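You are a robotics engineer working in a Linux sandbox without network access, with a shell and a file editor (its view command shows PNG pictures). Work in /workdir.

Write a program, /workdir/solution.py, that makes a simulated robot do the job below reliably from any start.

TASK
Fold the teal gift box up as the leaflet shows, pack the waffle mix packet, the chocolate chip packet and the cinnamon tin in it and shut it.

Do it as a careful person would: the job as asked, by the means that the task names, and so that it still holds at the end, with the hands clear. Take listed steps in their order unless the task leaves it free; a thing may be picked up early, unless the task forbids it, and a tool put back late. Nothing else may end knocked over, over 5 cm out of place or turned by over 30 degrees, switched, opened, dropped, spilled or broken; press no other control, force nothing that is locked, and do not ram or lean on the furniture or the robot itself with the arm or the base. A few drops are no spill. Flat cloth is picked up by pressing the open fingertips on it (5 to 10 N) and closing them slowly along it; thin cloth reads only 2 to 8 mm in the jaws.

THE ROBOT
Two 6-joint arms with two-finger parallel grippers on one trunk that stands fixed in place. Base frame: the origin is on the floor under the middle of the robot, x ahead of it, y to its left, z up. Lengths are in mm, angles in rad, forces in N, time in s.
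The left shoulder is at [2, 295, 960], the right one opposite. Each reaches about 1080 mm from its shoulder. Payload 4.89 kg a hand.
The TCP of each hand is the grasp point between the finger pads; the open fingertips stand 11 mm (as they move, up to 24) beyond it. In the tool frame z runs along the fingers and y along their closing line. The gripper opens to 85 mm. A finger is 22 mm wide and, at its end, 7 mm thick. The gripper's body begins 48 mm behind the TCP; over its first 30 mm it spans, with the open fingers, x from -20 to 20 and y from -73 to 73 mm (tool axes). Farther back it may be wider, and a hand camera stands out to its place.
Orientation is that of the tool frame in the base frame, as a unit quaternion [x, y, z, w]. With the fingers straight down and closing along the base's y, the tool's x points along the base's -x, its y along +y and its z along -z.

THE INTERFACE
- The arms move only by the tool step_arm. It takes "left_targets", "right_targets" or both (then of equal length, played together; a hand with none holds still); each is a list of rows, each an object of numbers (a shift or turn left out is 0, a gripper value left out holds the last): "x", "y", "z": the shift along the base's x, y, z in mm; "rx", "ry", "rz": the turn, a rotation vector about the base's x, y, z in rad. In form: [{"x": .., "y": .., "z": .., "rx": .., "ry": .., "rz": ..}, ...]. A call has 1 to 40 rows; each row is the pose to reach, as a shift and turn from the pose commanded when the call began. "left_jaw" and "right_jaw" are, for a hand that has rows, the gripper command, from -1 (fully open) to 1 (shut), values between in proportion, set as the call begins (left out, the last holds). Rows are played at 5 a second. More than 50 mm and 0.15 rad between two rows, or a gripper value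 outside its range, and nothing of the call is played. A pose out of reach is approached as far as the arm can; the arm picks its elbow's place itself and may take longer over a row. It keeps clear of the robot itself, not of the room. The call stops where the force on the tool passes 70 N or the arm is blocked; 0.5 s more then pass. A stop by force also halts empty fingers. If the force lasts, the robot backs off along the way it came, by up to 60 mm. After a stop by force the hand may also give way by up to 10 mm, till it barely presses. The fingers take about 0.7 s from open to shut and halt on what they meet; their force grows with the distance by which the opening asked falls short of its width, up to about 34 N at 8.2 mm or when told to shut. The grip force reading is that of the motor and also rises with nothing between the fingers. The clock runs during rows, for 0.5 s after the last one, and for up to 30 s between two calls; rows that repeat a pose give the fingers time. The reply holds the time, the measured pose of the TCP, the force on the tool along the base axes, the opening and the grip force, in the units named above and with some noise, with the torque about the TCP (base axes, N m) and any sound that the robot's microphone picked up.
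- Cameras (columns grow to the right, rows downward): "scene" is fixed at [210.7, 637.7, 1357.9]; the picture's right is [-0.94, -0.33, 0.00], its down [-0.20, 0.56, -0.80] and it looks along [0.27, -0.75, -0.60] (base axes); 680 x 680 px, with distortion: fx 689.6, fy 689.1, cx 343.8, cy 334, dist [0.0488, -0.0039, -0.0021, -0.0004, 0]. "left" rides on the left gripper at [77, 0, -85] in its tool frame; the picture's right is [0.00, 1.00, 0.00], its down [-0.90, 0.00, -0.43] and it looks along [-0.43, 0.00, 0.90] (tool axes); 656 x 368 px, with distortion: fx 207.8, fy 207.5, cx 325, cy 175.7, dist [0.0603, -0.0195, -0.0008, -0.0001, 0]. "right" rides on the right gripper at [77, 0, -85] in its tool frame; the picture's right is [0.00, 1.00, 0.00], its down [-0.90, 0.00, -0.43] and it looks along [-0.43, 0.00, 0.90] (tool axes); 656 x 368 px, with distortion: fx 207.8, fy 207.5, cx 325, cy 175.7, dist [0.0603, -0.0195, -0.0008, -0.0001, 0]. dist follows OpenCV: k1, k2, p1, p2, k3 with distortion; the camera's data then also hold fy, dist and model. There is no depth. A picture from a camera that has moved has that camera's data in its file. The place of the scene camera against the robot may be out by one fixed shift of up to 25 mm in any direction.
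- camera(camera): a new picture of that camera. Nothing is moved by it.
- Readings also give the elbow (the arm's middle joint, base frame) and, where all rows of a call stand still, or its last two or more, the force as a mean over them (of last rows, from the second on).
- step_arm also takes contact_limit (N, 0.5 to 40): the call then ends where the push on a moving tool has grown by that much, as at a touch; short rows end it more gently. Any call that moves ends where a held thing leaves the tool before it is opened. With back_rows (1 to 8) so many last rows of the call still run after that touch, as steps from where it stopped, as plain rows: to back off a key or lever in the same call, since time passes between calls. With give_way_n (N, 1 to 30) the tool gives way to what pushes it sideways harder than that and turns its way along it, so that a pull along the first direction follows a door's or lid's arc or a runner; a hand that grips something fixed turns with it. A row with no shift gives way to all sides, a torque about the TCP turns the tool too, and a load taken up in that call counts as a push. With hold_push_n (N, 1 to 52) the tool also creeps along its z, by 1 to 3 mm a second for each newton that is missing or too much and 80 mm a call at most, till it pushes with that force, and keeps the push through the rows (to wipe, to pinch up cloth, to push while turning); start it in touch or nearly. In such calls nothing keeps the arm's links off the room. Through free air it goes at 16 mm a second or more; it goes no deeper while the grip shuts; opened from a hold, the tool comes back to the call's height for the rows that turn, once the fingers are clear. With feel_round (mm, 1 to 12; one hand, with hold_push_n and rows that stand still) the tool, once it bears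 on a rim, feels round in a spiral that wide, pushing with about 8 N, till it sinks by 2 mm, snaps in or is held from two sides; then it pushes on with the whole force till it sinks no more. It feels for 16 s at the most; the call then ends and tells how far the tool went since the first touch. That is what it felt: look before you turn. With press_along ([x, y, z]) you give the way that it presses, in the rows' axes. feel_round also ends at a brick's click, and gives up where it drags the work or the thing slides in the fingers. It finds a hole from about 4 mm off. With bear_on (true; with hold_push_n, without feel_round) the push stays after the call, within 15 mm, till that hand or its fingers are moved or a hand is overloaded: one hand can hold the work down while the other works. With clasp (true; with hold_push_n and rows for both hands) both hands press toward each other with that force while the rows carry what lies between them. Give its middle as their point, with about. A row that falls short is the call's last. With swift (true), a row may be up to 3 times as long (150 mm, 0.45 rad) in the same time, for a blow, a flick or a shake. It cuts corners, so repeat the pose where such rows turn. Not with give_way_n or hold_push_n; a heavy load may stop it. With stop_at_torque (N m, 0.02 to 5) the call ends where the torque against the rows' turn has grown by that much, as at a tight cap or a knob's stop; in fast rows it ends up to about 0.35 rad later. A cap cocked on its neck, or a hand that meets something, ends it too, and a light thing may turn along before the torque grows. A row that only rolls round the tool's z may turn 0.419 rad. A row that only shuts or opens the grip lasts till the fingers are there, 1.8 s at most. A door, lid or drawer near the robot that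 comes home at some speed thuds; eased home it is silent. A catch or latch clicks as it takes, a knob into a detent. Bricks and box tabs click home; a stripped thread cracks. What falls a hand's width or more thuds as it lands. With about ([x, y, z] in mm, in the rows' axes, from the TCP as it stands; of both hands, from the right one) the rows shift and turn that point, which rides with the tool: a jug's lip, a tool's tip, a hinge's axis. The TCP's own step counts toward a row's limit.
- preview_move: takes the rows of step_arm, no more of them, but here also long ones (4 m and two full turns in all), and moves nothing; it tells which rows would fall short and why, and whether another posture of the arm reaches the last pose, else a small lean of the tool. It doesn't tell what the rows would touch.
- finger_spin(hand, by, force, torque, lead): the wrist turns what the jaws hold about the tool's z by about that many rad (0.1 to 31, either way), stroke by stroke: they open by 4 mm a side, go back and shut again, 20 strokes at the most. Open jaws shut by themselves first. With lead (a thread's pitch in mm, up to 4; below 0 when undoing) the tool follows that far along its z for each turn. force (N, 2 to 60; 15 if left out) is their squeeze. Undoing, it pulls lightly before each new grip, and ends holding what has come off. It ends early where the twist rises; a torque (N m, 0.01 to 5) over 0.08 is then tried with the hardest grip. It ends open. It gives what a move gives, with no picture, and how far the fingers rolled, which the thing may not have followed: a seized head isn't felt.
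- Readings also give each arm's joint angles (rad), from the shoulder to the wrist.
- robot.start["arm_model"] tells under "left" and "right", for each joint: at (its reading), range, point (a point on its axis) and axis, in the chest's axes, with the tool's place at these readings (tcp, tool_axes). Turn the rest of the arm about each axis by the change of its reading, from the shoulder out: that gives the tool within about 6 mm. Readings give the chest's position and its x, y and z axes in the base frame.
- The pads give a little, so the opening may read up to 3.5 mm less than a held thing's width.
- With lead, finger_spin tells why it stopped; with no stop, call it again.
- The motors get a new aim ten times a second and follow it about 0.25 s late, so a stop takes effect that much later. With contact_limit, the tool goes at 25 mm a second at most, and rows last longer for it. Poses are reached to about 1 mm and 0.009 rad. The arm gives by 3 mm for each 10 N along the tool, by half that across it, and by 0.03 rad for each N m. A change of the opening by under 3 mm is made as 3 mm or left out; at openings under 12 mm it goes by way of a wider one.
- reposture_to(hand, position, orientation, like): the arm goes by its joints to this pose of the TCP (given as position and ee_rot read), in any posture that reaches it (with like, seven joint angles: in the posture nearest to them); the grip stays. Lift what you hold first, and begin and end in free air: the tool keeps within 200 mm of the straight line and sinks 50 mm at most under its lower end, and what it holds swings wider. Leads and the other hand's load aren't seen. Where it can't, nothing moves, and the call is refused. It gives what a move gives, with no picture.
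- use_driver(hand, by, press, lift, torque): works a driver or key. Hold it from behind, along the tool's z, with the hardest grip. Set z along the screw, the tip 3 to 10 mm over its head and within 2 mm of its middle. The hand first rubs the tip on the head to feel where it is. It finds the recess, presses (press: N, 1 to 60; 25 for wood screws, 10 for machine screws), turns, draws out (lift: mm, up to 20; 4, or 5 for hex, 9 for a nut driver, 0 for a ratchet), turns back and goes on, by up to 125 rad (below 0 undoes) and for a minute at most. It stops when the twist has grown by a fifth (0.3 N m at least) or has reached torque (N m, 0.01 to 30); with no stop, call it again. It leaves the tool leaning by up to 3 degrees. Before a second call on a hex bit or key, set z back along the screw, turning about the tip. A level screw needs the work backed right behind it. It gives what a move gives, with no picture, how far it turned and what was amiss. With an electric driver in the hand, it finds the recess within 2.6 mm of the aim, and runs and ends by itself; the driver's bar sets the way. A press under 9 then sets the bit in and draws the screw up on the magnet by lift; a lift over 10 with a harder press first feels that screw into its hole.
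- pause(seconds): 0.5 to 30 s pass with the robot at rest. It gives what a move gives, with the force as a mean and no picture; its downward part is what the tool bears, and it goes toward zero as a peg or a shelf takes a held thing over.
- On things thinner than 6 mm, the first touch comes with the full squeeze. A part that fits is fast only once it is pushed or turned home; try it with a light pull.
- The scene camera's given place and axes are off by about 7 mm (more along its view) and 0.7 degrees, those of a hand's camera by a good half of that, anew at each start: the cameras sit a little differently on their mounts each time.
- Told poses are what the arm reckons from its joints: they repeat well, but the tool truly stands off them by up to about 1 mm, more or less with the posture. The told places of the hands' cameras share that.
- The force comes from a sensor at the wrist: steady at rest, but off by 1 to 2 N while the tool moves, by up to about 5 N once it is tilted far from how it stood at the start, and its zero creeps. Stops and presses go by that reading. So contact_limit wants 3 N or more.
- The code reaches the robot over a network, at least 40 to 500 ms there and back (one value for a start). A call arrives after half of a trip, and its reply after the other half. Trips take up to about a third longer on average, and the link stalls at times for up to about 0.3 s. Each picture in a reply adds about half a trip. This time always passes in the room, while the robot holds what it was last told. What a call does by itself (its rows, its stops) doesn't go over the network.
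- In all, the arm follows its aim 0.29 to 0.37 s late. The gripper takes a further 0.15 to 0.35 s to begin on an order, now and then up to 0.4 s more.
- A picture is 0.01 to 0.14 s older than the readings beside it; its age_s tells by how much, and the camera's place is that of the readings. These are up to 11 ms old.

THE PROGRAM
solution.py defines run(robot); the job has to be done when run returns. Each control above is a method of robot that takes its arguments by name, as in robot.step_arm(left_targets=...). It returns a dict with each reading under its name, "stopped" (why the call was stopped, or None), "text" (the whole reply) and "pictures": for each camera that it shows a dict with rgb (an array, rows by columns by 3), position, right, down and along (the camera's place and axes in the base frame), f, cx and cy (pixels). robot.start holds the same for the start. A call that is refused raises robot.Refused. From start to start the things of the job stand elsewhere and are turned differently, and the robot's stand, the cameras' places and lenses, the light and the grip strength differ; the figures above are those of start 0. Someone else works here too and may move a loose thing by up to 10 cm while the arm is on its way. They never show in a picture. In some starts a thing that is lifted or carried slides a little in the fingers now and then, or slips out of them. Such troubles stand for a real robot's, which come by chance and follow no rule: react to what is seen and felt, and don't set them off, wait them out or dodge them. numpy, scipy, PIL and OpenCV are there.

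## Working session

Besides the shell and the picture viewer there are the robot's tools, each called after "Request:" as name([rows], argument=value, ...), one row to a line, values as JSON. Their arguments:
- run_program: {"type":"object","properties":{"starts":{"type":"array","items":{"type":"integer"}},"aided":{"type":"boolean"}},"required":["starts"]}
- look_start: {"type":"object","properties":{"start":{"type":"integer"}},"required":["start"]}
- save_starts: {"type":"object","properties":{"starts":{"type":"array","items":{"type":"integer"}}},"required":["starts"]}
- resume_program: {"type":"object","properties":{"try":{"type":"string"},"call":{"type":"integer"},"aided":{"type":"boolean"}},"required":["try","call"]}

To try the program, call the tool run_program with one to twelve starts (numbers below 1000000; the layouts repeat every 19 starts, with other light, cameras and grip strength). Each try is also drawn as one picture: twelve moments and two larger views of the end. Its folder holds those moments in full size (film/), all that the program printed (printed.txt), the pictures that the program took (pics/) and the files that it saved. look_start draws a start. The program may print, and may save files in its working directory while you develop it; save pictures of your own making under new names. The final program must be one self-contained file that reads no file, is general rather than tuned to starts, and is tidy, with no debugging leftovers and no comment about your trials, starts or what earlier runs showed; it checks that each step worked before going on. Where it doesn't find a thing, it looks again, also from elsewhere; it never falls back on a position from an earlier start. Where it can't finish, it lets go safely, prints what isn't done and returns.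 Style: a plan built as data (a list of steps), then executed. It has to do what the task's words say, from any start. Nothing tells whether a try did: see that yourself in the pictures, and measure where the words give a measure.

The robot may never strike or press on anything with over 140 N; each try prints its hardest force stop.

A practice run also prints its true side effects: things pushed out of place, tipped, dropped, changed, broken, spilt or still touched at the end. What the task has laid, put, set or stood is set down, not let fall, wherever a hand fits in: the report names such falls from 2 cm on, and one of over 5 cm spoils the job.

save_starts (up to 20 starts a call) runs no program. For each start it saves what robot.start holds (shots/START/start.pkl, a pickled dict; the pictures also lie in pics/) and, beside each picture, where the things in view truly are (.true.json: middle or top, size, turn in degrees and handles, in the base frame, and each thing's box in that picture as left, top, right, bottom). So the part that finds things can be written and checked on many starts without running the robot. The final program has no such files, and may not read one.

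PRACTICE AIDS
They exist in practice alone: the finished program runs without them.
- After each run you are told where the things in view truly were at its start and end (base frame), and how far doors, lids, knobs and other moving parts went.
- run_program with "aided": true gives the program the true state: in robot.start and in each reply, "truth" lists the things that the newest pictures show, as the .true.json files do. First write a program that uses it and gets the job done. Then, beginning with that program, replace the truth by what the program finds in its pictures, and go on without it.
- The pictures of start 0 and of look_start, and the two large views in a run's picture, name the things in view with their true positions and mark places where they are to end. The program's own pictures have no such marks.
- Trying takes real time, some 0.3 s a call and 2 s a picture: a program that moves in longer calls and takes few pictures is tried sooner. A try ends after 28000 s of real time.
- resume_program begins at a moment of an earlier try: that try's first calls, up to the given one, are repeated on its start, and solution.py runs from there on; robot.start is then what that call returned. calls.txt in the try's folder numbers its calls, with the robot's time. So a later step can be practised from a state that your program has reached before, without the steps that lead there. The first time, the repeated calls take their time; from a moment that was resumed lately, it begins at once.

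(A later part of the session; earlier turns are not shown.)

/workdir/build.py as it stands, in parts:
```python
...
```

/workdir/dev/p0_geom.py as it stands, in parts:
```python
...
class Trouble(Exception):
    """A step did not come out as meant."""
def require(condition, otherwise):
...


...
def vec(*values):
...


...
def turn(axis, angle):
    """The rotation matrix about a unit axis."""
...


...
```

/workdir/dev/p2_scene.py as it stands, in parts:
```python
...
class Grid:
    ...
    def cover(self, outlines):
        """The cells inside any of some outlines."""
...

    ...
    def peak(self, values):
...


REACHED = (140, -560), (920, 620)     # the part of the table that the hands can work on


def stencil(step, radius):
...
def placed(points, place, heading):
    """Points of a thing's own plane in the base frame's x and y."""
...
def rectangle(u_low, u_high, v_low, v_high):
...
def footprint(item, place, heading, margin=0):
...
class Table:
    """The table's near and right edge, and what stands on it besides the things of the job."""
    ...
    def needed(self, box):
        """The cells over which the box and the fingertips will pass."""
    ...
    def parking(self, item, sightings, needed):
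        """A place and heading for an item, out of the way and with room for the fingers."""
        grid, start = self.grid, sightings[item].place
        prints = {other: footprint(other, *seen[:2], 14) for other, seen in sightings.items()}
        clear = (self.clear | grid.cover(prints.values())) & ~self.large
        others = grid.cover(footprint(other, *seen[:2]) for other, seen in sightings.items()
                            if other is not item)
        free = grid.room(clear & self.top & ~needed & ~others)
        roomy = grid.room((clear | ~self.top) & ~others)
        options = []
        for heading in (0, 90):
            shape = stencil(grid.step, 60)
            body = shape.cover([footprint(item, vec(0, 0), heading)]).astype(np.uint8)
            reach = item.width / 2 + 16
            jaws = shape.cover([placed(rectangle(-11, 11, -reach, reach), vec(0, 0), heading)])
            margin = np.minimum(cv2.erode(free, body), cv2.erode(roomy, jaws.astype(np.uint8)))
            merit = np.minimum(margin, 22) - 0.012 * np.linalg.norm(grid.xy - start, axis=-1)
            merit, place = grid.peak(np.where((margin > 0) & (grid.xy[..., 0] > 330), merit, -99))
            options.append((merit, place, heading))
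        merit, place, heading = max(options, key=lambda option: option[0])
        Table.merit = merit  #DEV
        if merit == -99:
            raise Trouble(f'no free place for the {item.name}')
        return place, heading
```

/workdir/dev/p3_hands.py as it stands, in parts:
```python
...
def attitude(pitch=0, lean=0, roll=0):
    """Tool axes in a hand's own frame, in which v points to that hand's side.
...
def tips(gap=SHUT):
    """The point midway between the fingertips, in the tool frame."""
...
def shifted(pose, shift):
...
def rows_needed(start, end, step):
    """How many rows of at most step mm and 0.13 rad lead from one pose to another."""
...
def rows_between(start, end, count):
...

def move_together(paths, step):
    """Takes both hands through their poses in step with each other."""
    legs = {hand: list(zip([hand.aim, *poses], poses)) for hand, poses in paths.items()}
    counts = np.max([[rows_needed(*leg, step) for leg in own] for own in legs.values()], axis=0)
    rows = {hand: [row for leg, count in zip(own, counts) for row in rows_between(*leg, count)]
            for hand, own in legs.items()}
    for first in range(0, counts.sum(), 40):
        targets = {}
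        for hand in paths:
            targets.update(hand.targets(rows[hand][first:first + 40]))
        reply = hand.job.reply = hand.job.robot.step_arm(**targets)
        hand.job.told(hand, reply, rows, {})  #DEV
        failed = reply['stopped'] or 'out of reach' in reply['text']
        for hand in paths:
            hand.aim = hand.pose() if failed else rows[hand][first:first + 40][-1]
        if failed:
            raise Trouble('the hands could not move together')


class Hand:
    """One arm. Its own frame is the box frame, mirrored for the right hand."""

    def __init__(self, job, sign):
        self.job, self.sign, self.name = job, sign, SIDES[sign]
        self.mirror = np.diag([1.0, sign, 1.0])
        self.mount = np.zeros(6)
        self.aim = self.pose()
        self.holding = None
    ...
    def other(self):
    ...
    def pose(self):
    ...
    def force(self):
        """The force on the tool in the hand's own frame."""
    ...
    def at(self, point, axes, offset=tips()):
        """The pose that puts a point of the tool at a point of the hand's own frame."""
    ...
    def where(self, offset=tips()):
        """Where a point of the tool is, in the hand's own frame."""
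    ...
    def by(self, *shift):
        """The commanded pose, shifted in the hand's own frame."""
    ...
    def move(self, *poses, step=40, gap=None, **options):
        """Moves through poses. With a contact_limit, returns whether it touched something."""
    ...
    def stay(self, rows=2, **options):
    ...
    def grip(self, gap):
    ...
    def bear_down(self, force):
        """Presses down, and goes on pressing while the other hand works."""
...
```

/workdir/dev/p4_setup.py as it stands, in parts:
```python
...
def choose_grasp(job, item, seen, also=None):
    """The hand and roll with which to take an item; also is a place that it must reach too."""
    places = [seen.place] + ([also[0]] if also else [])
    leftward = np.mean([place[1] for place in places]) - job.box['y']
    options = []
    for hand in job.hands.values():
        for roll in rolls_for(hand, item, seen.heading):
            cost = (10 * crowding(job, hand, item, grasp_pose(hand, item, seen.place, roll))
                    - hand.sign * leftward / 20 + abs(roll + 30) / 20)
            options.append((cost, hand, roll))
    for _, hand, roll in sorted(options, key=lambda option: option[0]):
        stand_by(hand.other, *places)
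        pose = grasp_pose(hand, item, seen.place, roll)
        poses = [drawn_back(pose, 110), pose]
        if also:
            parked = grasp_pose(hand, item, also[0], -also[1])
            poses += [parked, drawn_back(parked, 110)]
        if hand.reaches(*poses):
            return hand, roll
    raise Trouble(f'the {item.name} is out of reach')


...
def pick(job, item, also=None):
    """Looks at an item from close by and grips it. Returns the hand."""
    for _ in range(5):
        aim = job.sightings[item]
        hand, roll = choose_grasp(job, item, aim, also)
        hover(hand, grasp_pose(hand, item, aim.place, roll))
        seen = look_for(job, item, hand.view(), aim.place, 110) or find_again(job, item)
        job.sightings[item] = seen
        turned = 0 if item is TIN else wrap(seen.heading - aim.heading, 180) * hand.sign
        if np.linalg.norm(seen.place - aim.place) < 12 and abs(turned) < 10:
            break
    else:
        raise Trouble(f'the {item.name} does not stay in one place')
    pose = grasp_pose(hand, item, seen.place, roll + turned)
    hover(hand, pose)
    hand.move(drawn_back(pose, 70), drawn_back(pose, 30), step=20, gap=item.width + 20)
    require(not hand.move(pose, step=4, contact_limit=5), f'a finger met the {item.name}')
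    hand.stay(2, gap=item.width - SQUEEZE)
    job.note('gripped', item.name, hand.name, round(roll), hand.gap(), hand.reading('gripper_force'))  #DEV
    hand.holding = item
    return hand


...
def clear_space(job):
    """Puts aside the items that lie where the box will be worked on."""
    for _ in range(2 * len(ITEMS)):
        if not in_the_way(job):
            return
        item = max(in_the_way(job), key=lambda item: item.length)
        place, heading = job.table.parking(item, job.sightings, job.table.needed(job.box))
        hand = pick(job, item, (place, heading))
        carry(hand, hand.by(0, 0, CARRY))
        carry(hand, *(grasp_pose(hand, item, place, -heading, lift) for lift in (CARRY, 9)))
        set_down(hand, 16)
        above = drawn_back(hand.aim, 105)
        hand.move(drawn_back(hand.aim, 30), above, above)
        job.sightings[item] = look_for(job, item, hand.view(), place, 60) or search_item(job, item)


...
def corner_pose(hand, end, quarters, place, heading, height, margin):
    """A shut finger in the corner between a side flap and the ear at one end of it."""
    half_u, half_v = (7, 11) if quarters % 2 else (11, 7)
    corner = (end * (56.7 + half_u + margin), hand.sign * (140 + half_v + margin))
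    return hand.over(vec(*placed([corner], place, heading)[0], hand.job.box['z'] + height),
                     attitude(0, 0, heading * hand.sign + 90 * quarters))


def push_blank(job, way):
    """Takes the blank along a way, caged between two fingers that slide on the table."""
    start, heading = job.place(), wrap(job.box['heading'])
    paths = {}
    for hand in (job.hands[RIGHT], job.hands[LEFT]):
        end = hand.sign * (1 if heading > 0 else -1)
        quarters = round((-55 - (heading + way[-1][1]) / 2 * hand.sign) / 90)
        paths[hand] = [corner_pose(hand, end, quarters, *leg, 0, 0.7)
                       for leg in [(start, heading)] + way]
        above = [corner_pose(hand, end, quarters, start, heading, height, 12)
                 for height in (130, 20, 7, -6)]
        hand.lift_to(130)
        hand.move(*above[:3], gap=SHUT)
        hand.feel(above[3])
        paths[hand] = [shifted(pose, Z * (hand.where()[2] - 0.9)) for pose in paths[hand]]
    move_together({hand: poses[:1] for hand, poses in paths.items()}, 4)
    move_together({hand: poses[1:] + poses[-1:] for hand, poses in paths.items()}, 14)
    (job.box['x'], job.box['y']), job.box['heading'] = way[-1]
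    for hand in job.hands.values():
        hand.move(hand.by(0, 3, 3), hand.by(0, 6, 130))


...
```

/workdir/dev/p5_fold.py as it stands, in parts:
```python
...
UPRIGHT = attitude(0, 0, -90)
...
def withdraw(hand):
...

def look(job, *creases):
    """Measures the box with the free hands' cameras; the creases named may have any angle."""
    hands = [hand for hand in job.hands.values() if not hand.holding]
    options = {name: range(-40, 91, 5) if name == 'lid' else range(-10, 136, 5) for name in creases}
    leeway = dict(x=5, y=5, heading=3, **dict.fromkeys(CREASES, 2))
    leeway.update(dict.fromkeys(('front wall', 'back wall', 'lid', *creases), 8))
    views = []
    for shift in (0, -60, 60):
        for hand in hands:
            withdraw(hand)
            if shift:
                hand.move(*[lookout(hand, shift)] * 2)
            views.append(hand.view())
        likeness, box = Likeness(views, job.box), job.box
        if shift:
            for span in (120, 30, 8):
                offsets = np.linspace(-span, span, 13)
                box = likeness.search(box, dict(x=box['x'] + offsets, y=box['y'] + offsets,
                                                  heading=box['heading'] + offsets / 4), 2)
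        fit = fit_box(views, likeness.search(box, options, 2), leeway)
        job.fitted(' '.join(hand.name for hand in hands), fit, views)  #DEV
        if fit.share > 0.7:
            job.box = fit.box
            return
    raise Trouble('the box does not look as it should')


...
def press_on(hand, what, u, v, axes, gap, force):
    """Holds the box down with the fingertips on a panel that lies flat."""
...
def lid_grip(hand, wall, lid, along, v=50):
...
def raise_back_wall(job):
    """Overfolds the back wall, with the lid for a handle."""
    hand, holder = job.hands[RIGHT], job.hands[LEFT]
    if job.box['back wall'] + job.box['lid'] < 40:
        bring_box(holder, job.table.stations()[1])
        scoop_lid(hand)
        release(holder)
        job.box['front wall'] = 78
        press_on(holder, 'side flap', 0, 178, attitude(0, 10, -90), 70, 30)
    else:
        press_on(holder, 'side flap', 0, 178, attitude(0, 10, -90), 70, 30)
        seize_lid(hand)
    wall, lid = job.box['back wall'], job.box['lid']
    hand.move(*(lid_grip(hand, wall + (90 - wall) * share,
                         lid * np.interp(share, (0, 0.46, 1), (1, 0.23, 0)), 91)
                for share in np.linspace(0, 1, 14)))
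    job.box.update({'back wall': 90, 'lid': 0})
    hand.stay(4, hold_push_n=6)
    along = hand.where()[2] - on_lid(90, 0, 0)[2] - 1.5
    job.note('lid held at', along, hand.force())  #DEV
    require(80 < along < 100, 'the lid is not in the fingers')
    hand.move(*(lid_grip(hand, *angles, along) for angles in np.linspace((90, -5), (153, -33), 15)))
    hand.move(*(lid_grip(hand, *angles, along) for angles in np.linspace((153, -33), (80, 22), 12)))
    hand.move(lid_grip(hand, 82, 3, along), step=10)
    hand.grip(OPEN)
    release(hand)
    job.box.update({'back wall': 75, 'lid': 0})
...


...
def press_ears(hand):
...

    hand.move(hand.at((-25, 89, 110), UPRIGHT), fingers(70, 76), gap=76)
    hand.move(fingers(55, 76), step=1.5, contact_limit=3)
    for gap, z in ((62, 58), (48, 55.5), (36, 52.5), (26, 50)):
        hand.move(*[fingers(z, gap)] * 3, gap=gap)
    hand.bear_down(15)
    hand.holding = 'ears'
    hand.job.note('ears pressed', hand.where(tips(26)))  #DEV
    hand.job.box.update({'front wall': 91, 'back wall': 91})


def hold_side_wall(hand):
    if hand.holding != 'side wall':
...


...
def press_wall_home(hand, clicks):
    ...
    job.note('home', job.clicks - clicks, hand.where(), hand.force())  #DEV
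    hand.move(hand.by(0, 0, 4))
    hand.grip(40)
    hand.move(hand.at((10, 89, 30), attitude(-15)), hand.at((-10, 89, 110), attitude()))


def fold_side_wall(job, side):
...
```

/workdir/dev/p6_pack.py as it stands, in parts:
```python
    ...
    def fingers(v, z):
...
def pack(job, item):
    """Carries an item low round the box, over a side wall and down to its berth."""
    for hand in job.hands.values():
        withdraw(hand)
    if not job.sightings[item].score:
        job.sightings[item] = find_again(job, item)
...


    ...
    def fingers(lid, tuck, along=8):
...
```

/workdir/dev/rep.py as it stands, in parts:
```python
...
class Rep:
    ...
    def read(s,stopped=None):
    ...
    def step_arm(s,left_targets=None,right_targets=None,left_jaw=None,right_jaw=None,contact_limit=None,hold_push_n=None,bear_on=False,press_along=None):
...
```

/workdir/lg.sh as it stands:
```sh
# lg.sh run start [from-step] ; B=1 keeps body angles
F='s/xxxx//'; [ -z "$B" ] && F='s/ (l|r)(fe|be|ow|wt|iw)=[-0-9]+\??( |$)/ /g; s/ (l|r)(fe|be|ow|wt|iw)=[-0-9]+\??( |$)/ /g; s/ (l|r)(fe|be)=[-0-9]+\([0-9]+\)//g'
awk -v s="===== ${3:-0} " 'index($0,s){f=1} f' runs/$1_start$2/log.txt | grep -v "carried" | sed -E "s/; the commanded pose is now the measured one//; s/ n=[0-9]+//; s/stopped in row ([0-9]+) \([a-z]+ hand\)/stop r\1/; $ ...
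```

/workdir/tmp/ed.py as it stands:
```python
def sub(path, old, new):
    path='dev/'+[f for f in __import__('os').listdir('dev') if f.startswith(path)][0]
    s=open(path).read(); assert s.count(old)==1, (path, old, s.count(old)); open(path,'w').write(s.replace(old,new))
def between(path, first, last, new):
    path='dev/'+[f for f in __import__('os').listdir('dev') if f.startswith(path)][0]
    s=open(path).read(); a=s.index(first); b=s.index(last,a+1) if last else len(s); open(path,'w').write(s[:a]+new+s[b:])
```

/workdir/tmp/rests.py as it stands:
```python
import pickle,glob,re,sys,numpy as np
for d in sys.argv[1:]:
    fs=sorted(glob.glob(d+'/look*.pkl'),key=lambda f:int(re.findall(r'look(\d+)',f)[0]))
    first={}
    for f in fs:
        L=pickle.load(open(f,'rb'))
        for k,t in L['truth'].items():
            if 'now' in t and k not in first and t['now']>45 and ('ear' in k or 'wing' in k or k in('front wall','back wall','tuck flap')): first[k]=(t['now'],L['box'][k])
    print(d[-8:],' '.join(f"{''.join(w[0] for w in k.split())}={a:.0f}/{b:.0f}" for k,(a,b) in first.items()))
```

View /workdir/runs/053_start68/film.png

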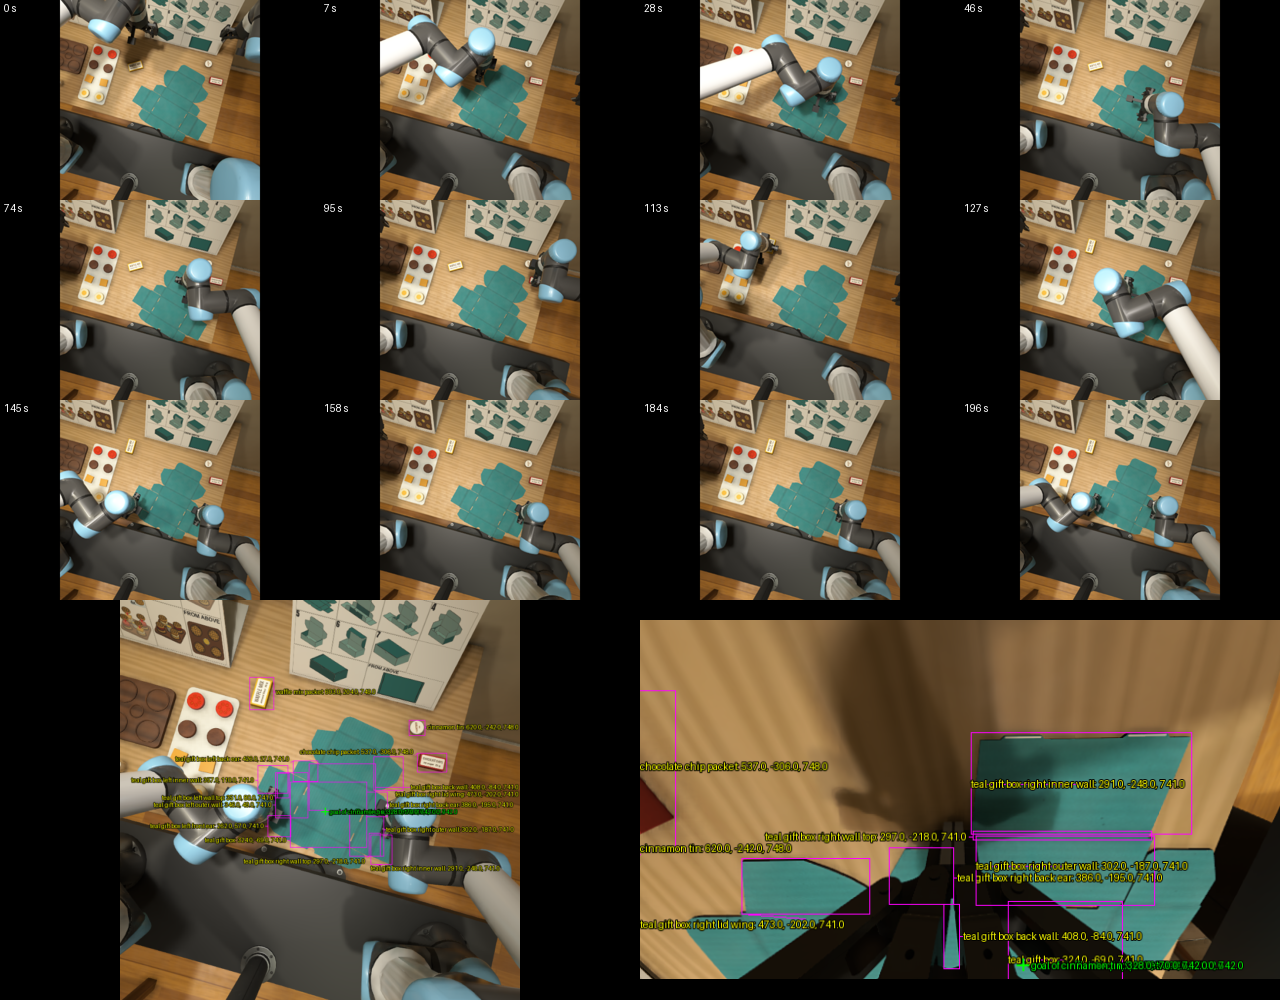

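```bash
cd /workdir; for d in runs/04[3-9]_start* runs/05*_start*; do f=$d/log.txt; [ -f $f ] || continue; a=$(grep -B2 "ears pressed" $f | grep -o "bw=[0-9()]*" | tail -1); b=$(grep "ears pressed" $f | cut -d' ' -f4-); c=$(grep " home " $f | cut -d' ' -f3- | tr '\n' ';'); [ -n "$b" ] && echo $d $a $b $c; done; python3 tmp/rests.py runs/053_start6[3469]; cat tmp/park.py; for s in 64 66 69; do grep -hE "packed|pressed \[|TROUBLE|MOVED" runs/053_start$s/log.txt | grep -v ears | tr '\n' ';'; echo; done
```

```text
runs/043_start37 bw=66 [-0.6 88.5 46.3] 2 [27.9 88.4 14.5] [ 2.2 2.4 23.2];2 [27.5 88.6 25. ] [-3.9 5.8 39.4];
runs/047_start21 bw=64 [-0.4 88.8 43.3] 2 [27.9 88.2 14.9] [ 1.3 -0.7 15.5];2 [27.9 88.9 23.9] [-2.7 -0.4 3. ];
runs/047_start35 bw=65 [ 0.4 88.9 45.5] 2 [27.1 89.3 14.5] [ 1.7 0.3 22.2];2 [28.2 88.5 21.9] [-2.7 -0.8 -0.3];
runs/047_start38 bw=66 [ 0.2 88.9 45.5] 2 [28.1 89. 14.4] [ 0.2 1.9 22.4];2 [27.4 88.6 25.9] [-4.1 -0.3 -0.8];
runs/047_start39 bw=69 [ 0.6 88.3 45.4] 2 [27.4 88.5 14. ] [ 0.2 -0.9 23.9];2 [27.6 88.8 25.2] [ 1. -0.7 -0.7];
runs/047_start42 bw=66 [ 0.3 88.8 43.4] 2 [27.5 88.9 13.9] [ 0.4 -0.4 22.9];2 [28.1 88.7 14.5] [-2.7 0.9 8.9];
runs/047_start43 bw=64 [ 0.8 88.7 44.4] 2 [28.1 88.7 15.1] [-1.5 -1.1 17.9];2 [27.9 88.9 24.4] [-2.6 -1.9 -0.4];
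runs/053_start63 bw=65 [-0.7 88.2 53.8] 0 [28.5 89.4 17. ] [ 2.7 2.1 28.9];
runs/053_start64 bw=65 [ 0.3 89. 44.3] 2 [27.8 88. 14.8] [-0. 0.2 22.8];2 [27.2 88.6 26.4] [-3. -0.4 -1.7];
runs/053_start66 bw=67 [ 0.9 88.8 43.8] 2 [27.4 88.9 15.3] [ 4.9 -0.9 8.1];2 [27.6 88.9 15.1] [2.3 1.1 1.2];
runs/053_start69 bw=65 [ 0.1 88.5 43.5] 2 [28.3 88.3 14.1] [-1.1 0.2 22.8];2 [27.8 89. 15. ] [-0.8 2. 0.4];
_start63 fw=76/76 bw=70/70 lbe=84/85 lfe=86/88 rbe=86/86 rfe=85/86
_start64 fw=75/75 bw=69/69 lbe=84/86 lfe=84/86 rbe=86/87 rfe=85/87 llw=92/89 rlw=92/89 tf=55/54
_start66 fw=76/76 bw=73/72 lbe=85/86 lfe=85/86 rbe=86/87 rfe=87/88 llw=92/90 rlw=92/90 tf=53/53
_start69 fw=76/76 bw=70/70 lbe=84/86 lfe=85/87 rbe=87/88 rfe=85/86 llw=90/89 rlw=95/91 tf=54/54
import sys; exec(open('dev/tv.py').read())
ims=[]
for d in sys.argv[1:]:
    D=pickle.load(open(d+'/survey.pkl','rb')); V=[]; M={}
    for s in D['views']:
        v=View.__new__(View); vars(v).update(s); v.rgb=v.rgb.astype(np.float32); V.append(v)
    b=D['box']; t=Table(V,b); T=D['truth']
    seen={it:Sighting(vec(*T[it.name]['centre'][:2]),T[it.name]['yaw'],1) for it in ITEMS}; now=dict(seen); need=t.needed(b); moved={}
    for it in sorted(ITEMS,key=lambda i:-i.length):
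        if (need&t.grid.cover([footprint(it,*seen[it][:2],5)])).any():
            now[it]=moved[it]=Sighting(*t.parking(it,now,need),1); print(d[-7:],it.name[:4],seen[it].place,moved[it][:2],round(Table.merit,1))
    ims.append(drawtable(t,b,seen,moved,need))
while len(ims)%4: ims.append(ims[0]*0)
cv2.imwrite('tmp/m.png',np.vstack([np.hstack(ims[i:i+4]) for i in range(0,len(ims),4)]))
[288] packed waffle mix packet [ 2.5 52.6] 0.5;[316] packed chocolate chip packet [  1.5 -56. ] 0.4;[340] packed cinnamon tin [-1.  -4.5] 1.2;[410] pressed [-31.9  30.1  56.5] [-1.   1.2  2.6];
[311] packed waffle mix packet [ 4.5 52.4] 0.4;[339] packed chocolate chip packet [  6.3 -86.9] 0.3;[363] packed cinnamon tin [ 1.1 -3.1] 1.1;[435] pressed [-31.1  29.9  55.4] [0.7 1.5 7.6];
[298] packed waffle mix packet [ 6.5 53. ] 0.5;[326] packed chocolate chip packet [  2.5 -54.5] 0.5;[350] packed cinnamon tin [ 0.  -1.5] 0.7;[421] pressed [-31.6  30.3  56.4] [-0.5  1.1  3.7];
```

```bash
cd /workdir; cat > tmp/e1.py <<'EOF'
exec(open('tmp/ed.py').read())
between('p3','def move_together','class Hand:','''def move_together(paths, step):
    """Takes both hands gently through their poses, in step with each other.

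    Returns whether they got to the end without meeting anything.
    """
    legs = {hand: list(zip([hand.aim, *poses], poses)) for hand, poses in paths.items()}
    counts = np.max([[rows_needed(*leg, step) for leg in own] for own in legs.values()], axis=0)
    rows = {hand: [row for leg, count in zip(own, counts) for row in rows_between(*leg, count)]
            for hand, own in legs.items()}
    for first in range(0, counts.sum(), 40):
        targets = {}
        for hand in paths:
            targets.update(hand.targets(rows[hand][first:first + 40]))
        reply = hand.job.reply = hand.job.robot.step_arm(**targets, contact_limit=12)
        hand.job.note('together', first, counts.sum(), reply['stopped'], *[(h.where(), h.force()) for h in paths])  #DEV
        failed = reply['stopped'] or 'out of reach' in reply['text']
        for hand in paths:
            hand.aim = hand.pose() if failed else rows[hand][first:first + 40][-1]
        if failed:
            return False
    return True


''')
sub('p4','''                     attitude(0, 0, heading * hand.sign + 90 * quarters))''','''                     turn(Z, heading * hand.sign + 90 * quarters) @ attitude(0, 2))''')
sub('p4','''        paths[hand] = [shifted(pose, Z * (hand.where()[2] - 0.9)) for pose in paths[hand]]
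    move_together({hand: poses[:1] for hand, poses in paths.items()}, 4)
    move_together({hand: poses[1:] + poses[-1:] for hand, poses in paths.items()}, 14)
    (job.box['x'], job.box['y']), job.box['heading'] = way[-1]
''','''        paths[hand] = [shifted(pose, Z * hand.where()[2]) for pose in paths[hand]]
    if move_together({hand: poses + poses[-1:] for hand, poses in paths.items()}, 5):
        (job.box['x'], job.box['y']), job.box['heading'] = way[-1]
''')
sub('p4','''caged between two fingers that slide on the table''','''caged between two fingers that skim the table''')
sub('p5','''    for hand in job.hands.values():
        withdraw(hand)
    look(job, *creases)''','''    withdraw_both(job)
    look(job, *creases)''')
sub('p5','''def look(job, *creases):''','''def withdraw_both(job):
    for hand in sorted(job.hands.values(), key=lambda hand: hand.where()[1]):
        withdraw(hand)


def look(job, *creases):''')
sub('p6','''    for hand in job.hands.values():
        withdraw(hand)
    if not job.sightings''','''    withdraw_both(job)
    if not job.sightings''')
sub('p5','''    hand.move(*(lid_grip(hand, *angles, along) for angles in np.linspace((90, -5), (153, -33), 15)))
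''','''    hand.move(*(lid_grip(hand, *angles, along) for angles in np.linspace((90, -5), (153, -33), 15)))
    hand.stay(15)
''')
EOF
python3 tmp/e1.py; python3 build.py stop=3 resume=runs/053_start68/state2_47.pkl; python3 tmp/park.py runs/053_start6[0357]
```

```text
2051 lines
start60 choc [ 475. -152.] (array([336., 336.]), 0) 15.9
start60 cinn [ 585. -186.] (array([ 680., -172.]), 0) 18.8
start63 waff [533. 128.] (array([624., 188.]), 90) 20.7
start63 choc [ 508. -382.] (array([ 548., -372.]), 0) 21.5
start65 choc [ 505. -200.] (array([ 732., -224.]), 0) 19.3
start65 cinn [ 644. -166.] (array([ 632., -212.]), 0) 21.4
start67 waff [543. 259.] (array([612., 240.]), 0) 21.1
start67 choc [ 515. -150.] (array([ 596., -212.]), 0) 20.8
start67 cinn [ 485. -229.] (array([412., 280.]), 0) 15.8
```

Request:
resume_program(try="053_start68", call=47, aided=true)

```text
start 68: the program ran to its end; ended at 161 s after 17 calls; force stops 0; side effects: none; picture: runs/054_start68/film.png
truly, at the start (base frame, mm): teal gift box middle [301.0, -103.0, 741.0], turned -106.0 degrees; waffle mix packet middle [502.0, 147.0, 749.0], turned -59.0 degrees; teal gift box inside top [305.0, -104.0, 742.0], turned -106.0 degrees; chocolate chip packet middle [537.0, -306.0, 748.0], turned -88.0 degrees; cinnamon tin middle [620.0, -242.0, 748.0], turned 19.0 degrees; teal gift box tuck flap middle [542.0, -171.0, 741.0], turned to -0.0 degrees (shut 90.0, open 0.0); gift box leaflet middle [777.0, -65.0, 873.0], turned -90.0 degrees; tomato slice middle [530.0, 290.0, 752.0], turned -87.0 degrees; teal gift box left lid wing middle [494.0, -49.0, 741.0], turned to 0.0 degrees (shut 90.0, open 0.0); teal gift box right lid wing middle [437.0, -250.0, 741.0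], turned to 0.0 degrees (shut 90.0, open 0.0); teal gift box left back ear middle [412.0, -17.0, 741.0], turned to 0.0 degrees (shut 90.0, open 0.0); sausage patty middle [448.0, 291.0, 753.0], turned -87.0 degrees; teal gift box lid middle [464.0, -149.0, 741.0], turned to -0.0 degrees (shut 90.0, open 0.0); teal gift box left inner wall middle [350.0, 72.0, 741.0], turned to 0.0 degrees (shut 90.0, open 0.0); teal gift box left wall top middle [342.0, 42.0, 741.0], turned to 0.0 degrees (shut 90.0, open 0.0); tomato slice middle [530.0, 373.0, 752.0], turned -98.0 degrees
truly, at the end (base frame, mm): teal gift box middle [390.0, 20.0, 741.0], turned -90.0 degrees; waffle mix packet middle [603.0, 204.0, 749.0], turned 0.0 degrees; teal gift box inside top [394.0, 20.0, 742.0], turned -90.0 degrees; chocolate chip packet middle [537.0, -306.0, 748.0], turned -88.0 degrees; cinnamon tin middle [620.0, -242.0, 748.0], turned 19.0 degrees; teal gift box back wall middle [475.0, 20.0, 741.0], turned to -0.0 degrees (shut 90.0, open 0.0); teal gift box left back ear middle [474.0, 133.0, 741.0], turned to 0.0 degrees (shut 90.0, open 0.0); teal gift box left outer wall middle [390.0, 140.0, 741.0], turned to -0.0 degrees (shut 90.0, open 0.0); teal gift box lid middle [559.0, 20.0, 741.0], turned to 0.0 degrees (shut 90.0, open 0.0); teal gift box left wall top middle [390.0, 172.0, 741.0], turned to 0.0 degrees (shut 90.0, open 0.0); teal gift box left lid wing middle [561.0, 124.0, 741.0], turned to 0.0 degrees (shut 90.0, open 0.0); teal gift box left inner wall middle [391.0, 202.0, 741.0], turned to 0.0 degrees (shut 90.0, open 0.0); sausage patty middle [448.0, 374.0, 753.0], turned -98.0 degrees; teal gift box front wall middle [305.0, 21.0, 741.0], turned to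 -0.0 degrees (shut 90.0, open 0.0); teal gift box right back ear middle [473.0, -93.0, 741.0], turned to 0.0 degrees (shut 90.0, open 0.0); tomato slice middle [530.0, 373.0, 752.0], turned -98.0 degrees
truly, parts that move: teal gift box tuck flap turns from 90 (shut) to 0 (open) degrees: -0 at the start, -0 to -0 on the way, 0 at the end; teal gift box left lid wing turns from 90 (shut) to 0 (open) degrees: 0 at the start, 0 to 0 on the way, 0 at the end; teal gift box right lid wing turns from 90 (shut) to 0 (open) degrees: 0 at the start, 0 to 0 on the way, 0 at the end; teal gift box left back ear turns from 90 (shut) to 0 (open) degrees: 0 at the start, 0 to 0 on the way, 0 at the end; teal gift box lid turns from 90 (shut) to 0 (open) degrees: -0 at the start, -0 to -0 on the way, 0 at the end; teal gift box left inner wall turns from 90 (shut) to 0 (open) degrees: 0 at the start, 0 to 0 on the way, 0 at the end; teal gift box left wall top turns from 90 (shut) to 0 (open) degrees: 0 at the start, 0 to 0 on the way, 0 at the end; teal gift box right back ear turns from 90 (shut) to 0 (open) degrees: 0 at the start, 0 to 0 on the way, 0 at the end
```

View /workdir/tmp/m.png

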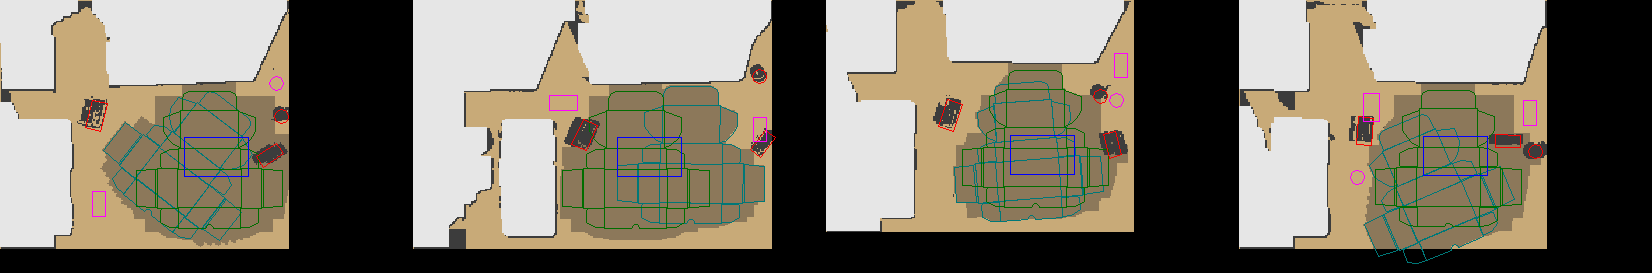

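```bash
cd /workdir; W=260 sh lg.sh 054 68 2 | grep -v saw; cat > tmp/e1.py <<'EOF'
exec(open('tmp/ed.py').read())
sub('p2','''        """A place and heading for an item, out of the way and with room for the fingers."""''','''        """Places and headings for an item, the best first: out of the way, with room to grip."""''')
between('p2','''        options = []
        for heading in (0, 90):''',None,'''        from_shoulder = np.linalg.norm(np.abs(grid.xy) - SHOULDER, axis=-1)
        options = []
        for heading in (0, 90):
            shape = stencil(grid.step, 60)
            body = shape.cover([footprint(item, vec(0, 0), heading)]).astype(np.uint8)
            reach = item.width / 2 + 16
            jaws = shape.cover([placed(rectangle(-11, 11, -reach, reach), vec(0, 0), heading)])
            margin = np.minimum(cv2.erode(free, body), cv2.erode(roomy, jaws.astype(np.uint8)))
            merits = np.minimum(margin, 22) - 0.012 * np.linalg.norm(grid.xy - start, axis=-1)
            usable = (margin > 0) & (grid.xy[..., 0] > 330) & (from_shoulder > 400)
            for _ in range(4):
                if usable.any():
                    merit, place = grid.peak(np.where(usable, merits, -99))
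                    options.append((merit, place, heading))
                    usable &= np.linalg.norm(grid.xy - place, axis=-1) > 80
        Table.merit = [round(option[0]) for option in sorted(options, key=lambda option: -option[0])]  #DEV
        return [option[1:] for option in sorted(options, key=lambda option: -option[0])]
''')
sub('p2','''REACHED = (140, -560), (920, 620)     # the part of the table that the hands can work on
''','''REACHED = (140, -560), (920, 620)     # the part of the table that the hands can work on
SHOULDER = vec(2, 295)                # the left one, from above
''')
sub('p4','''    """The hand and roll with which to take an item; also is a place that it must reach too."""''','''    """The hand and roll for taking an item, or None; also is a place that it must reach too."""''')
sub('p4','''            return hand, roll
    raise Trouble(f'the {item.name} is out of reach')
''','''            return hand, roll
    return None
''')
sub('p4','''        hand, roll = choose_grasp(job, item, aim, also)
''','''        grasp = choose_grasp(job, item, aim, also)
        require(grasp, f'the {item.name} is out of reach')
        hand, roll = grasp
''')
sub('p4','''        place, heading = job.table.parking(item, job.sightings, job.table.needed(job.box))
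''','''        for place, heading in job.table.parking(item, job.sightings, job.table.needed(job.box)):
            if choose_grasp(job, item, job.sightings[item], (place, heading)):
                break
        else:
            raise Trouble(f'there is no place for the {item.name}')
''')
sub('p5','''    hand.move(fingers(55, 76), step=1.5, contact_limit=3)
''','''    hand.move(fingers(55, 76), step=1.5, contact_limit=3)
    hand.job.peek(str(hand.where(tips(76))), hand)  #DEV
''')
sub('p5','''        hand.move(*[fingers(z, gap)] * 3, gap=gap)
''','''        hand.move(*[fingers(z, gap)] * 3, gap=gap)
        hand.job.peek(str(hand.where(tips(gap))), hand)  #DEV
''')
sub('p5','''    hand.job.note('ears pressed', hand.where(tips(26)))  #DEV
''','''    hand.job.note('ears pressed', hand.where(tips(26)))  #DEV
    hand.job.peek('end', hand); raise _Stop  #DEV
''')
EOF
python3 tmp/e1.py; sed -i 's/now\[it\]=moved\[it\]=Sighting(\*t.parking(it,now,need),1)/now[it]=moved[it]=Sighting(*t.parking(it,now,need)[0],1)/; s/round(Table.merit,1)/Table.merit/' tmp/park.py; python3 tmp/park.py runs/053_start6[0357] runs/047_start41; ls runs/053_start63/state10*; python3 build.py resume=runs/053_start63/state10_199.pkl
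```

```text
[48] ===== 2 lay the flat box ready t 119 real 1
[52] LOOK blank [ 301.1 -103.2 -15.7] err [ 0.1 -0.2 0.3] 1.00
[57] together 0 51 None (array([138.9, 19.6, 0. ]), array([-0.6, 1. , 0.5])) (array([-52.4, 248.5, 0.1]), array([ 0.2, -0.7, -0.1]))
[58] together 40 51 None (array([156.9, -14.7, 0.4]), array([-0.6, 0.6, 0.2])) (array([-49.4, 271.6, 0.4]), array([ 0.3, -0.4, 0.4]))
[63] LOOK blank [389.9 20.5 -0.3] err [-0.1 0.5 -0.3] 1.00
[64] ===== 3 raise the front wall t 160 real 72
start60 choc [ 475. -152.] (array([692., 364.]), 0) [15, 15, 15, 15, 12, 10, 10, 10]
start60 cinn [ 585. -186.] (array([ 680., -172.]), 0) [19, 17, 17, 15, 15, 15, 15, 14]
start63 waff [533. 128.] (array([624., 188.]), 90) [21, 21, 16, 12, 9, 9, 7, 6]
start63 choc [ 508. -382.] (array([ 548., -372.]), 0) [22, 16, 15, 15, 10, 9, 7, 7]
start65 choc [ 505. -200.] (array([ 732., -224.]), 0) [19, 19, 17, 16, 16, 16, 15, 14]
start65 cinn [ 644. -166.] (array([ 632., -212.]), 0) [21, 21, 21, 18, 18, 17, 17, 16]
start67 waff [543. 259.] (array([612., 240.]), 0) [21, 21, 21, 21, 21, 20, 20, 19]
start67 choc [ 515. -150.] (array([ 596., -212.]), 0) [21, 17, 16, 16, 16, 16, 16, 16]
start67 cinn [ 485. -229.] (array([412., 280.]), 0) [16, 16, 15, 15, 15, 15, 15, 14]
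start41 choc [ 475. -152.] (array([ 696., -180.]), 0) [17, 15, 15, 15, 15, 15, 11, 10]
start41 cinn [ 585. -186.] (array([628., 216.]), 0) [17, 17, 15, 15, 15, 15, 15, 14]
runs/053_start63/state10_199.pkl
2063 lines
```

Request:
resume_program(try="053_start63", call=199, aided=true)

```text
start 63: the program ran to its end; ended at 438 s after 30 calls; force stops 0; side effects: gift left front ear is still touched; gift left dust is still touched; gift left back ear is still touched; picture: runs/055_start63/film.png
truly, at the start (base frame, mm): teal gift box middle [395.0, -176.0, 741.0], turned -90.0 degrees; waffle mix packet middle [533.0, 128.0, 749.0], turned 156.0 degrees; teal gift box inside top [399.0, -176.0, 742.0], turned -90.0 degrees; chocolate chip packet middle [508.0, -382.0, 748.0], turned 142.0 degrees; cinnamon tin middle [699.0, -372.0, 748.0], turned 18.0 degrees; teal gift box right inner wall middle [395.0, -358.0, 741.0], turned to 0.0 degrees (shut 90.0, open 0.0); teal gift box right wall top middle [395.0, -328.0, 741.0], turned to 0.0 degrees (shut 90.0, open 0.0); teal gift box right back ear middle [478.0, -290.0, 741.0], turned to 0.0 degrees (shut 90.0, open 0.0); teal gift box right outer wall middle [395.0, -296.0, 741.0], turned to -0.0 degrees (shut 90.0, open 0.0); gift box leaflet middle [770.0, -116.0, 873.0], turned -89.0 degrees; teal gift box left lid wing middle [566.0, -73.0, 741.0], turned to 0.0 degrees (shut 90.0, open 0.0); teal gift box right lid wing middle [565.0, -281.0, 741.0], turned to 0.0 degrees (shut 90.0, open 0.0); teal gift box left back ear middle [479.0, -63.0, 741.0], turned to 0.0 degrees (shut 90.0, open 0.0); teal gift box right front ear middle [311.0, -289.0, 741.0], turned to -0.0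 degrees (shut 90.0, open 0.0); teal gift box lid middle [564.0, -177.0, 741.0], turned to -0.0 degrees (shut 90.0, open 0.0); teal gift box left wall top middle [396.0, -25.0, 741.0], turned to 0.0 degrees (shut 90.0, open 0.0)
truly, at the end (base frame, mm): teal gift box middle [475.0, -61.0, 741.0], turned -91.0 degrees; waffle mix packet middle [624.0, 186.0, 749.0], turned 91.0 degrees; teal gift box inside top [479.0, -61.0, 742.0], turned -91.0 degrees; chocolate chip packet middle [550.0, -373.0, 748.0], turned 180.0 degrees; cinnamon tin middle [699.0, -372.0, 748.0], turned 18.0 degrees; teal gift box right inner wall middle [473.0, -224.0, 798.0], turned to 1.3 degrees (shut 90.0, open 0.0); teal gift box left back ear middle [509.0, 30.0, 770.0], turned to 83.8 degrees (shut 90.0, open 0.0); teal gift box left front ear middle [444.0, 29.0, 769.0], turned to 85.8 degrees (shut 90.0, open 0.0); teal gift box right wall top middle [473.0, -200.0, 778.0], turned to 1.3 degrees (shut 90.0, open 0.0); teal gift box left outer wall middle [476.0, 59.0, 741.0], turned to 0.0 degrees (shut 90.0, open 0.0); teal gift box left lid wing middle [541.0, 42.0, 855.0], turned to -0.5 degrees (shut 90.0, open 0.0); teal gift box left wall top middle [476.0, 90.0, 741.0], turned to 0.1 degrees (shut 90.0, open 0.0); teal gift box right outer wall middle [474.0, -175.0, 759.0], turned to 37.5 degrees (shut 90.0, open 0.0); teal gift box front wall middle [418.0, -61.0, 770.0], turned to 89.2 degrees (shut 90.0, open 0.0); teal gift box back wall middle [532.0, -62.0, 770.0], turned to 87.1 degrees (shut 90.0, open 0.0); teal gift box left inner wall middle [476.0, 121.0, 741.0], turned to 0.3 degrees (shut 90.0, open 0.0)
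truly, parts that move: teal gift box right inner wall turns from 90 (shut) to 0 (open) degrees: 0 at the start, 0 to 7.1 on the way, 1.3 at the end; teal gift box right wall top turns from 90 (shut) to 0 (open) degrees: 0 at the start, 0 to 7.8 on the way, 1.3 at the end; teal gift box right back ear turns from 90 (shut) to 0 (open) degrees: 0 at the start, -1.1 to 164.6 on the way, 85.5 at the end; teal gift box right outer wall turns from 90 (shut) to 0 (open) degrees: -0 at the start, -0 to 84.3 on the way, 37.5 at the end; teal gift box left lid wing turns from 90 (shut) to 0 (open) degrees: 0 at the start, -0.5 to 1.1 on the way, -0.5 at the end; teal gift box right lid wing turns from 90 (shut) to 0 (open) degrees: 0 at the start, 0 to 0 on the way, 0 at the end; teal gift box left back ear turns from 90 (shut) to 0 (open) degrees: 0 at the start, -7.3 to 161.4 on the way, 83.8 at the end; teal gift box right front ear turns from 90 (shut) to 0 (open) degrees: -0 at the start, -16.4 to 163.7 on the way, 84.6 at the end
```

```bash
cd /workdir; grep -v LOOK runs/055_start63/log.txt | cut -c1-220; ls runs/055_start63/pics; python3 - <<'EOF'
import cv2,glob,numpy as np
fs=sorted(glob.glob('runs/055_start63/pics/*left.png'))[-6:]
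ims=[cv2.resize(cv2.imread(f)[60:368,130:530],None,fx=1.25,fy=1.25) for f in fs]
cv2.imwrite('tmp/m.png',np.vstack([np.hstack(ims[:3]),np.hstack(ims[3:])]))
EOF
```

```text
[200] ===== 10 fold and lock the right wall t 395 real 1
[214] peek [ 0.3 88.6 61.3] [ 1.1 -1.3 -0.3] fw=76 row=38 [-0.3  0.3  1.5]
[217] peek [ 0.1 88.9 59.1] [ 1.1 -1.3 -0.3] fw=80 bw=72 row=38 [-1.   0.7  2.8]
[220] peek [-0.1 88.6 56.1] [ 1.1 -1.3 -0.3] bw=80 row=38 [-0.6  0.3  2.5]
[223] peek [-0.1 88.9 53.4] [ 1.1 -1.3 -0.3] bw=84 row=38 [-0.4  0.5  2.4]
[226] peek [ 0.  89.  50.8] [ 1.1 -1.3 -0.3] bw=85 row=38 [-0.2  0.5  1.9]
[227] ears pressed [ 0.4 88.8 43.1]
[229] peek end [ 1.1 -1.3 -0.3] bw=86 row=38 [-0.8  0.4  7.8]
235_scene.json
235_scene.png
236_scene.json
236_scene.png
250_scene.json
250_scene.png
251_left.json
251_left.png
253_scene.json
253_scene.png
254_left.json
254_left.png
256_scene.json
256_scene.png
257_left.json
257_left.png
259_scene.json
259_scene.png
260_left.json
260_left.png
262_scene.json
262_scene.png
263_left.json
263_left.png
265_scene.json
265_scene.png
266_left.json
266_left.png
```

View /workdir/tmp/m.png

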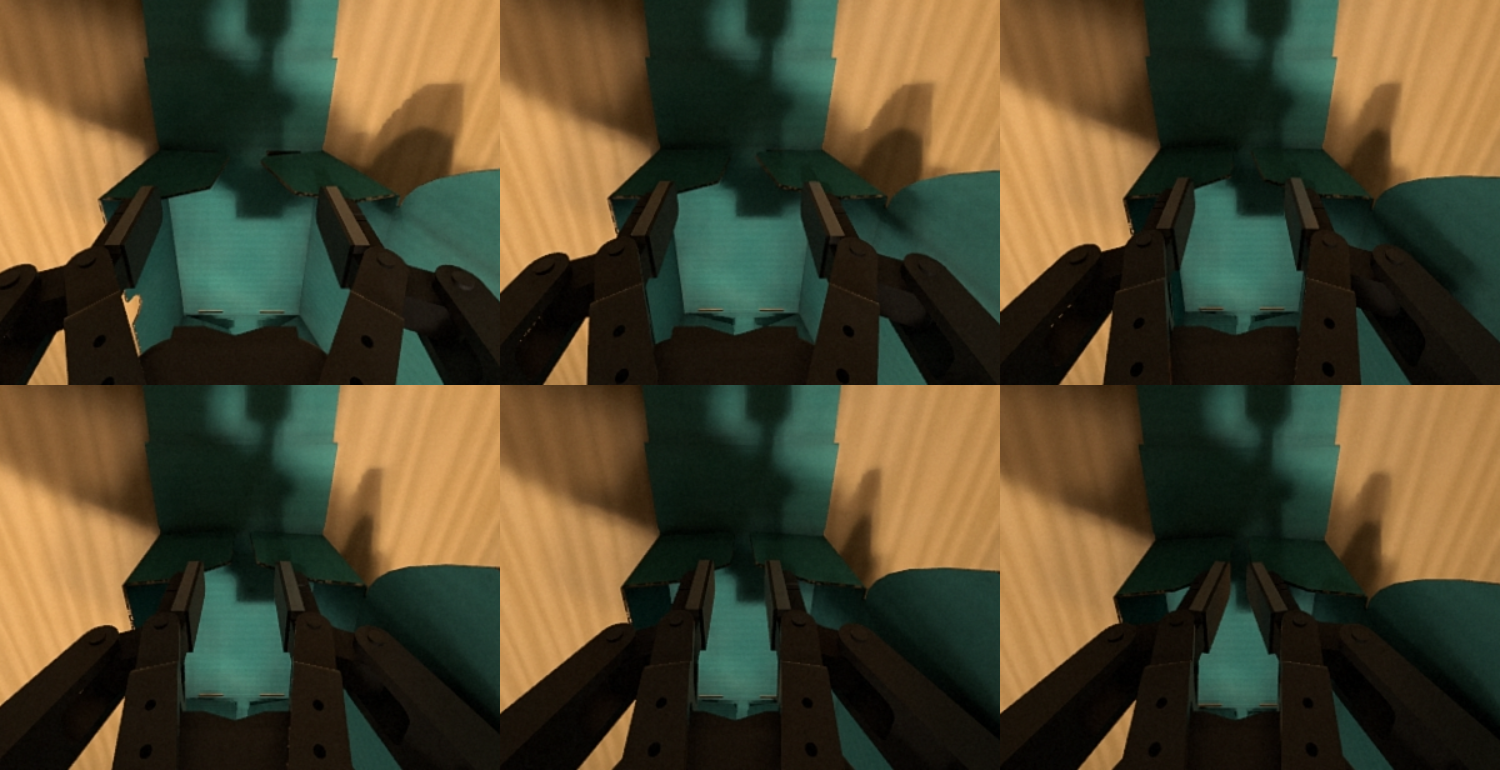

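```bash
cd /workdir; cat > tmp/e1.py <<'EOF'
exec(open('tmp/ed.py').read())
between('p5','''    hand.move(hand.at((-25, 89, 110), UPRIGHT), fingers(70, 76), gap=76)''','def hold_side_wall','''    hand.move(hand.at((-25, 89, 110), UPRIGHT), gap=76)
    hand.holding = 'ears'
    for _ in range(3):
        hand.move(fingers(70, 76), fingers(70, 76), gap=76)
        hand.move(fingers(55, 76), step=1.5, contact_limit=3)
        for gap, z in ((62, 58), (48, 55.5), (36, 52.5), (26, 50)):
            hand.move(*[fingers(z, gap)] * 3, gap=gap)
        hand.bear_down(15)
        hand.job.note('ears pressed', hand.where(tips(26)))  #DEV
        if hand.where(tips(26))[2] < 48.5:
            hand.job.box.update({'front wall': 90, 'back wall': 90})
            return
        hand.move(fingers(75, 26))
    raise Trouble('the ears did not go down')


''')
sub('p5','''    hand.move(hand.by(0, 0, 4))
    hand.grip(40)
''','''    hand.move(hand.by(0, 0, 4))
    if job.clicks < clicks + 2 and not hand.other.holding:     # a loose wall clings to the jaws
        press_on(hand.other, 'side flap', 0, 178, attitude(0, 25, -90), 70, 30)
    hand.grip(40)
''')
EOF
python3 tmp/e1.py; python3 build.py tries=3
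```

```text
2068 lines
```

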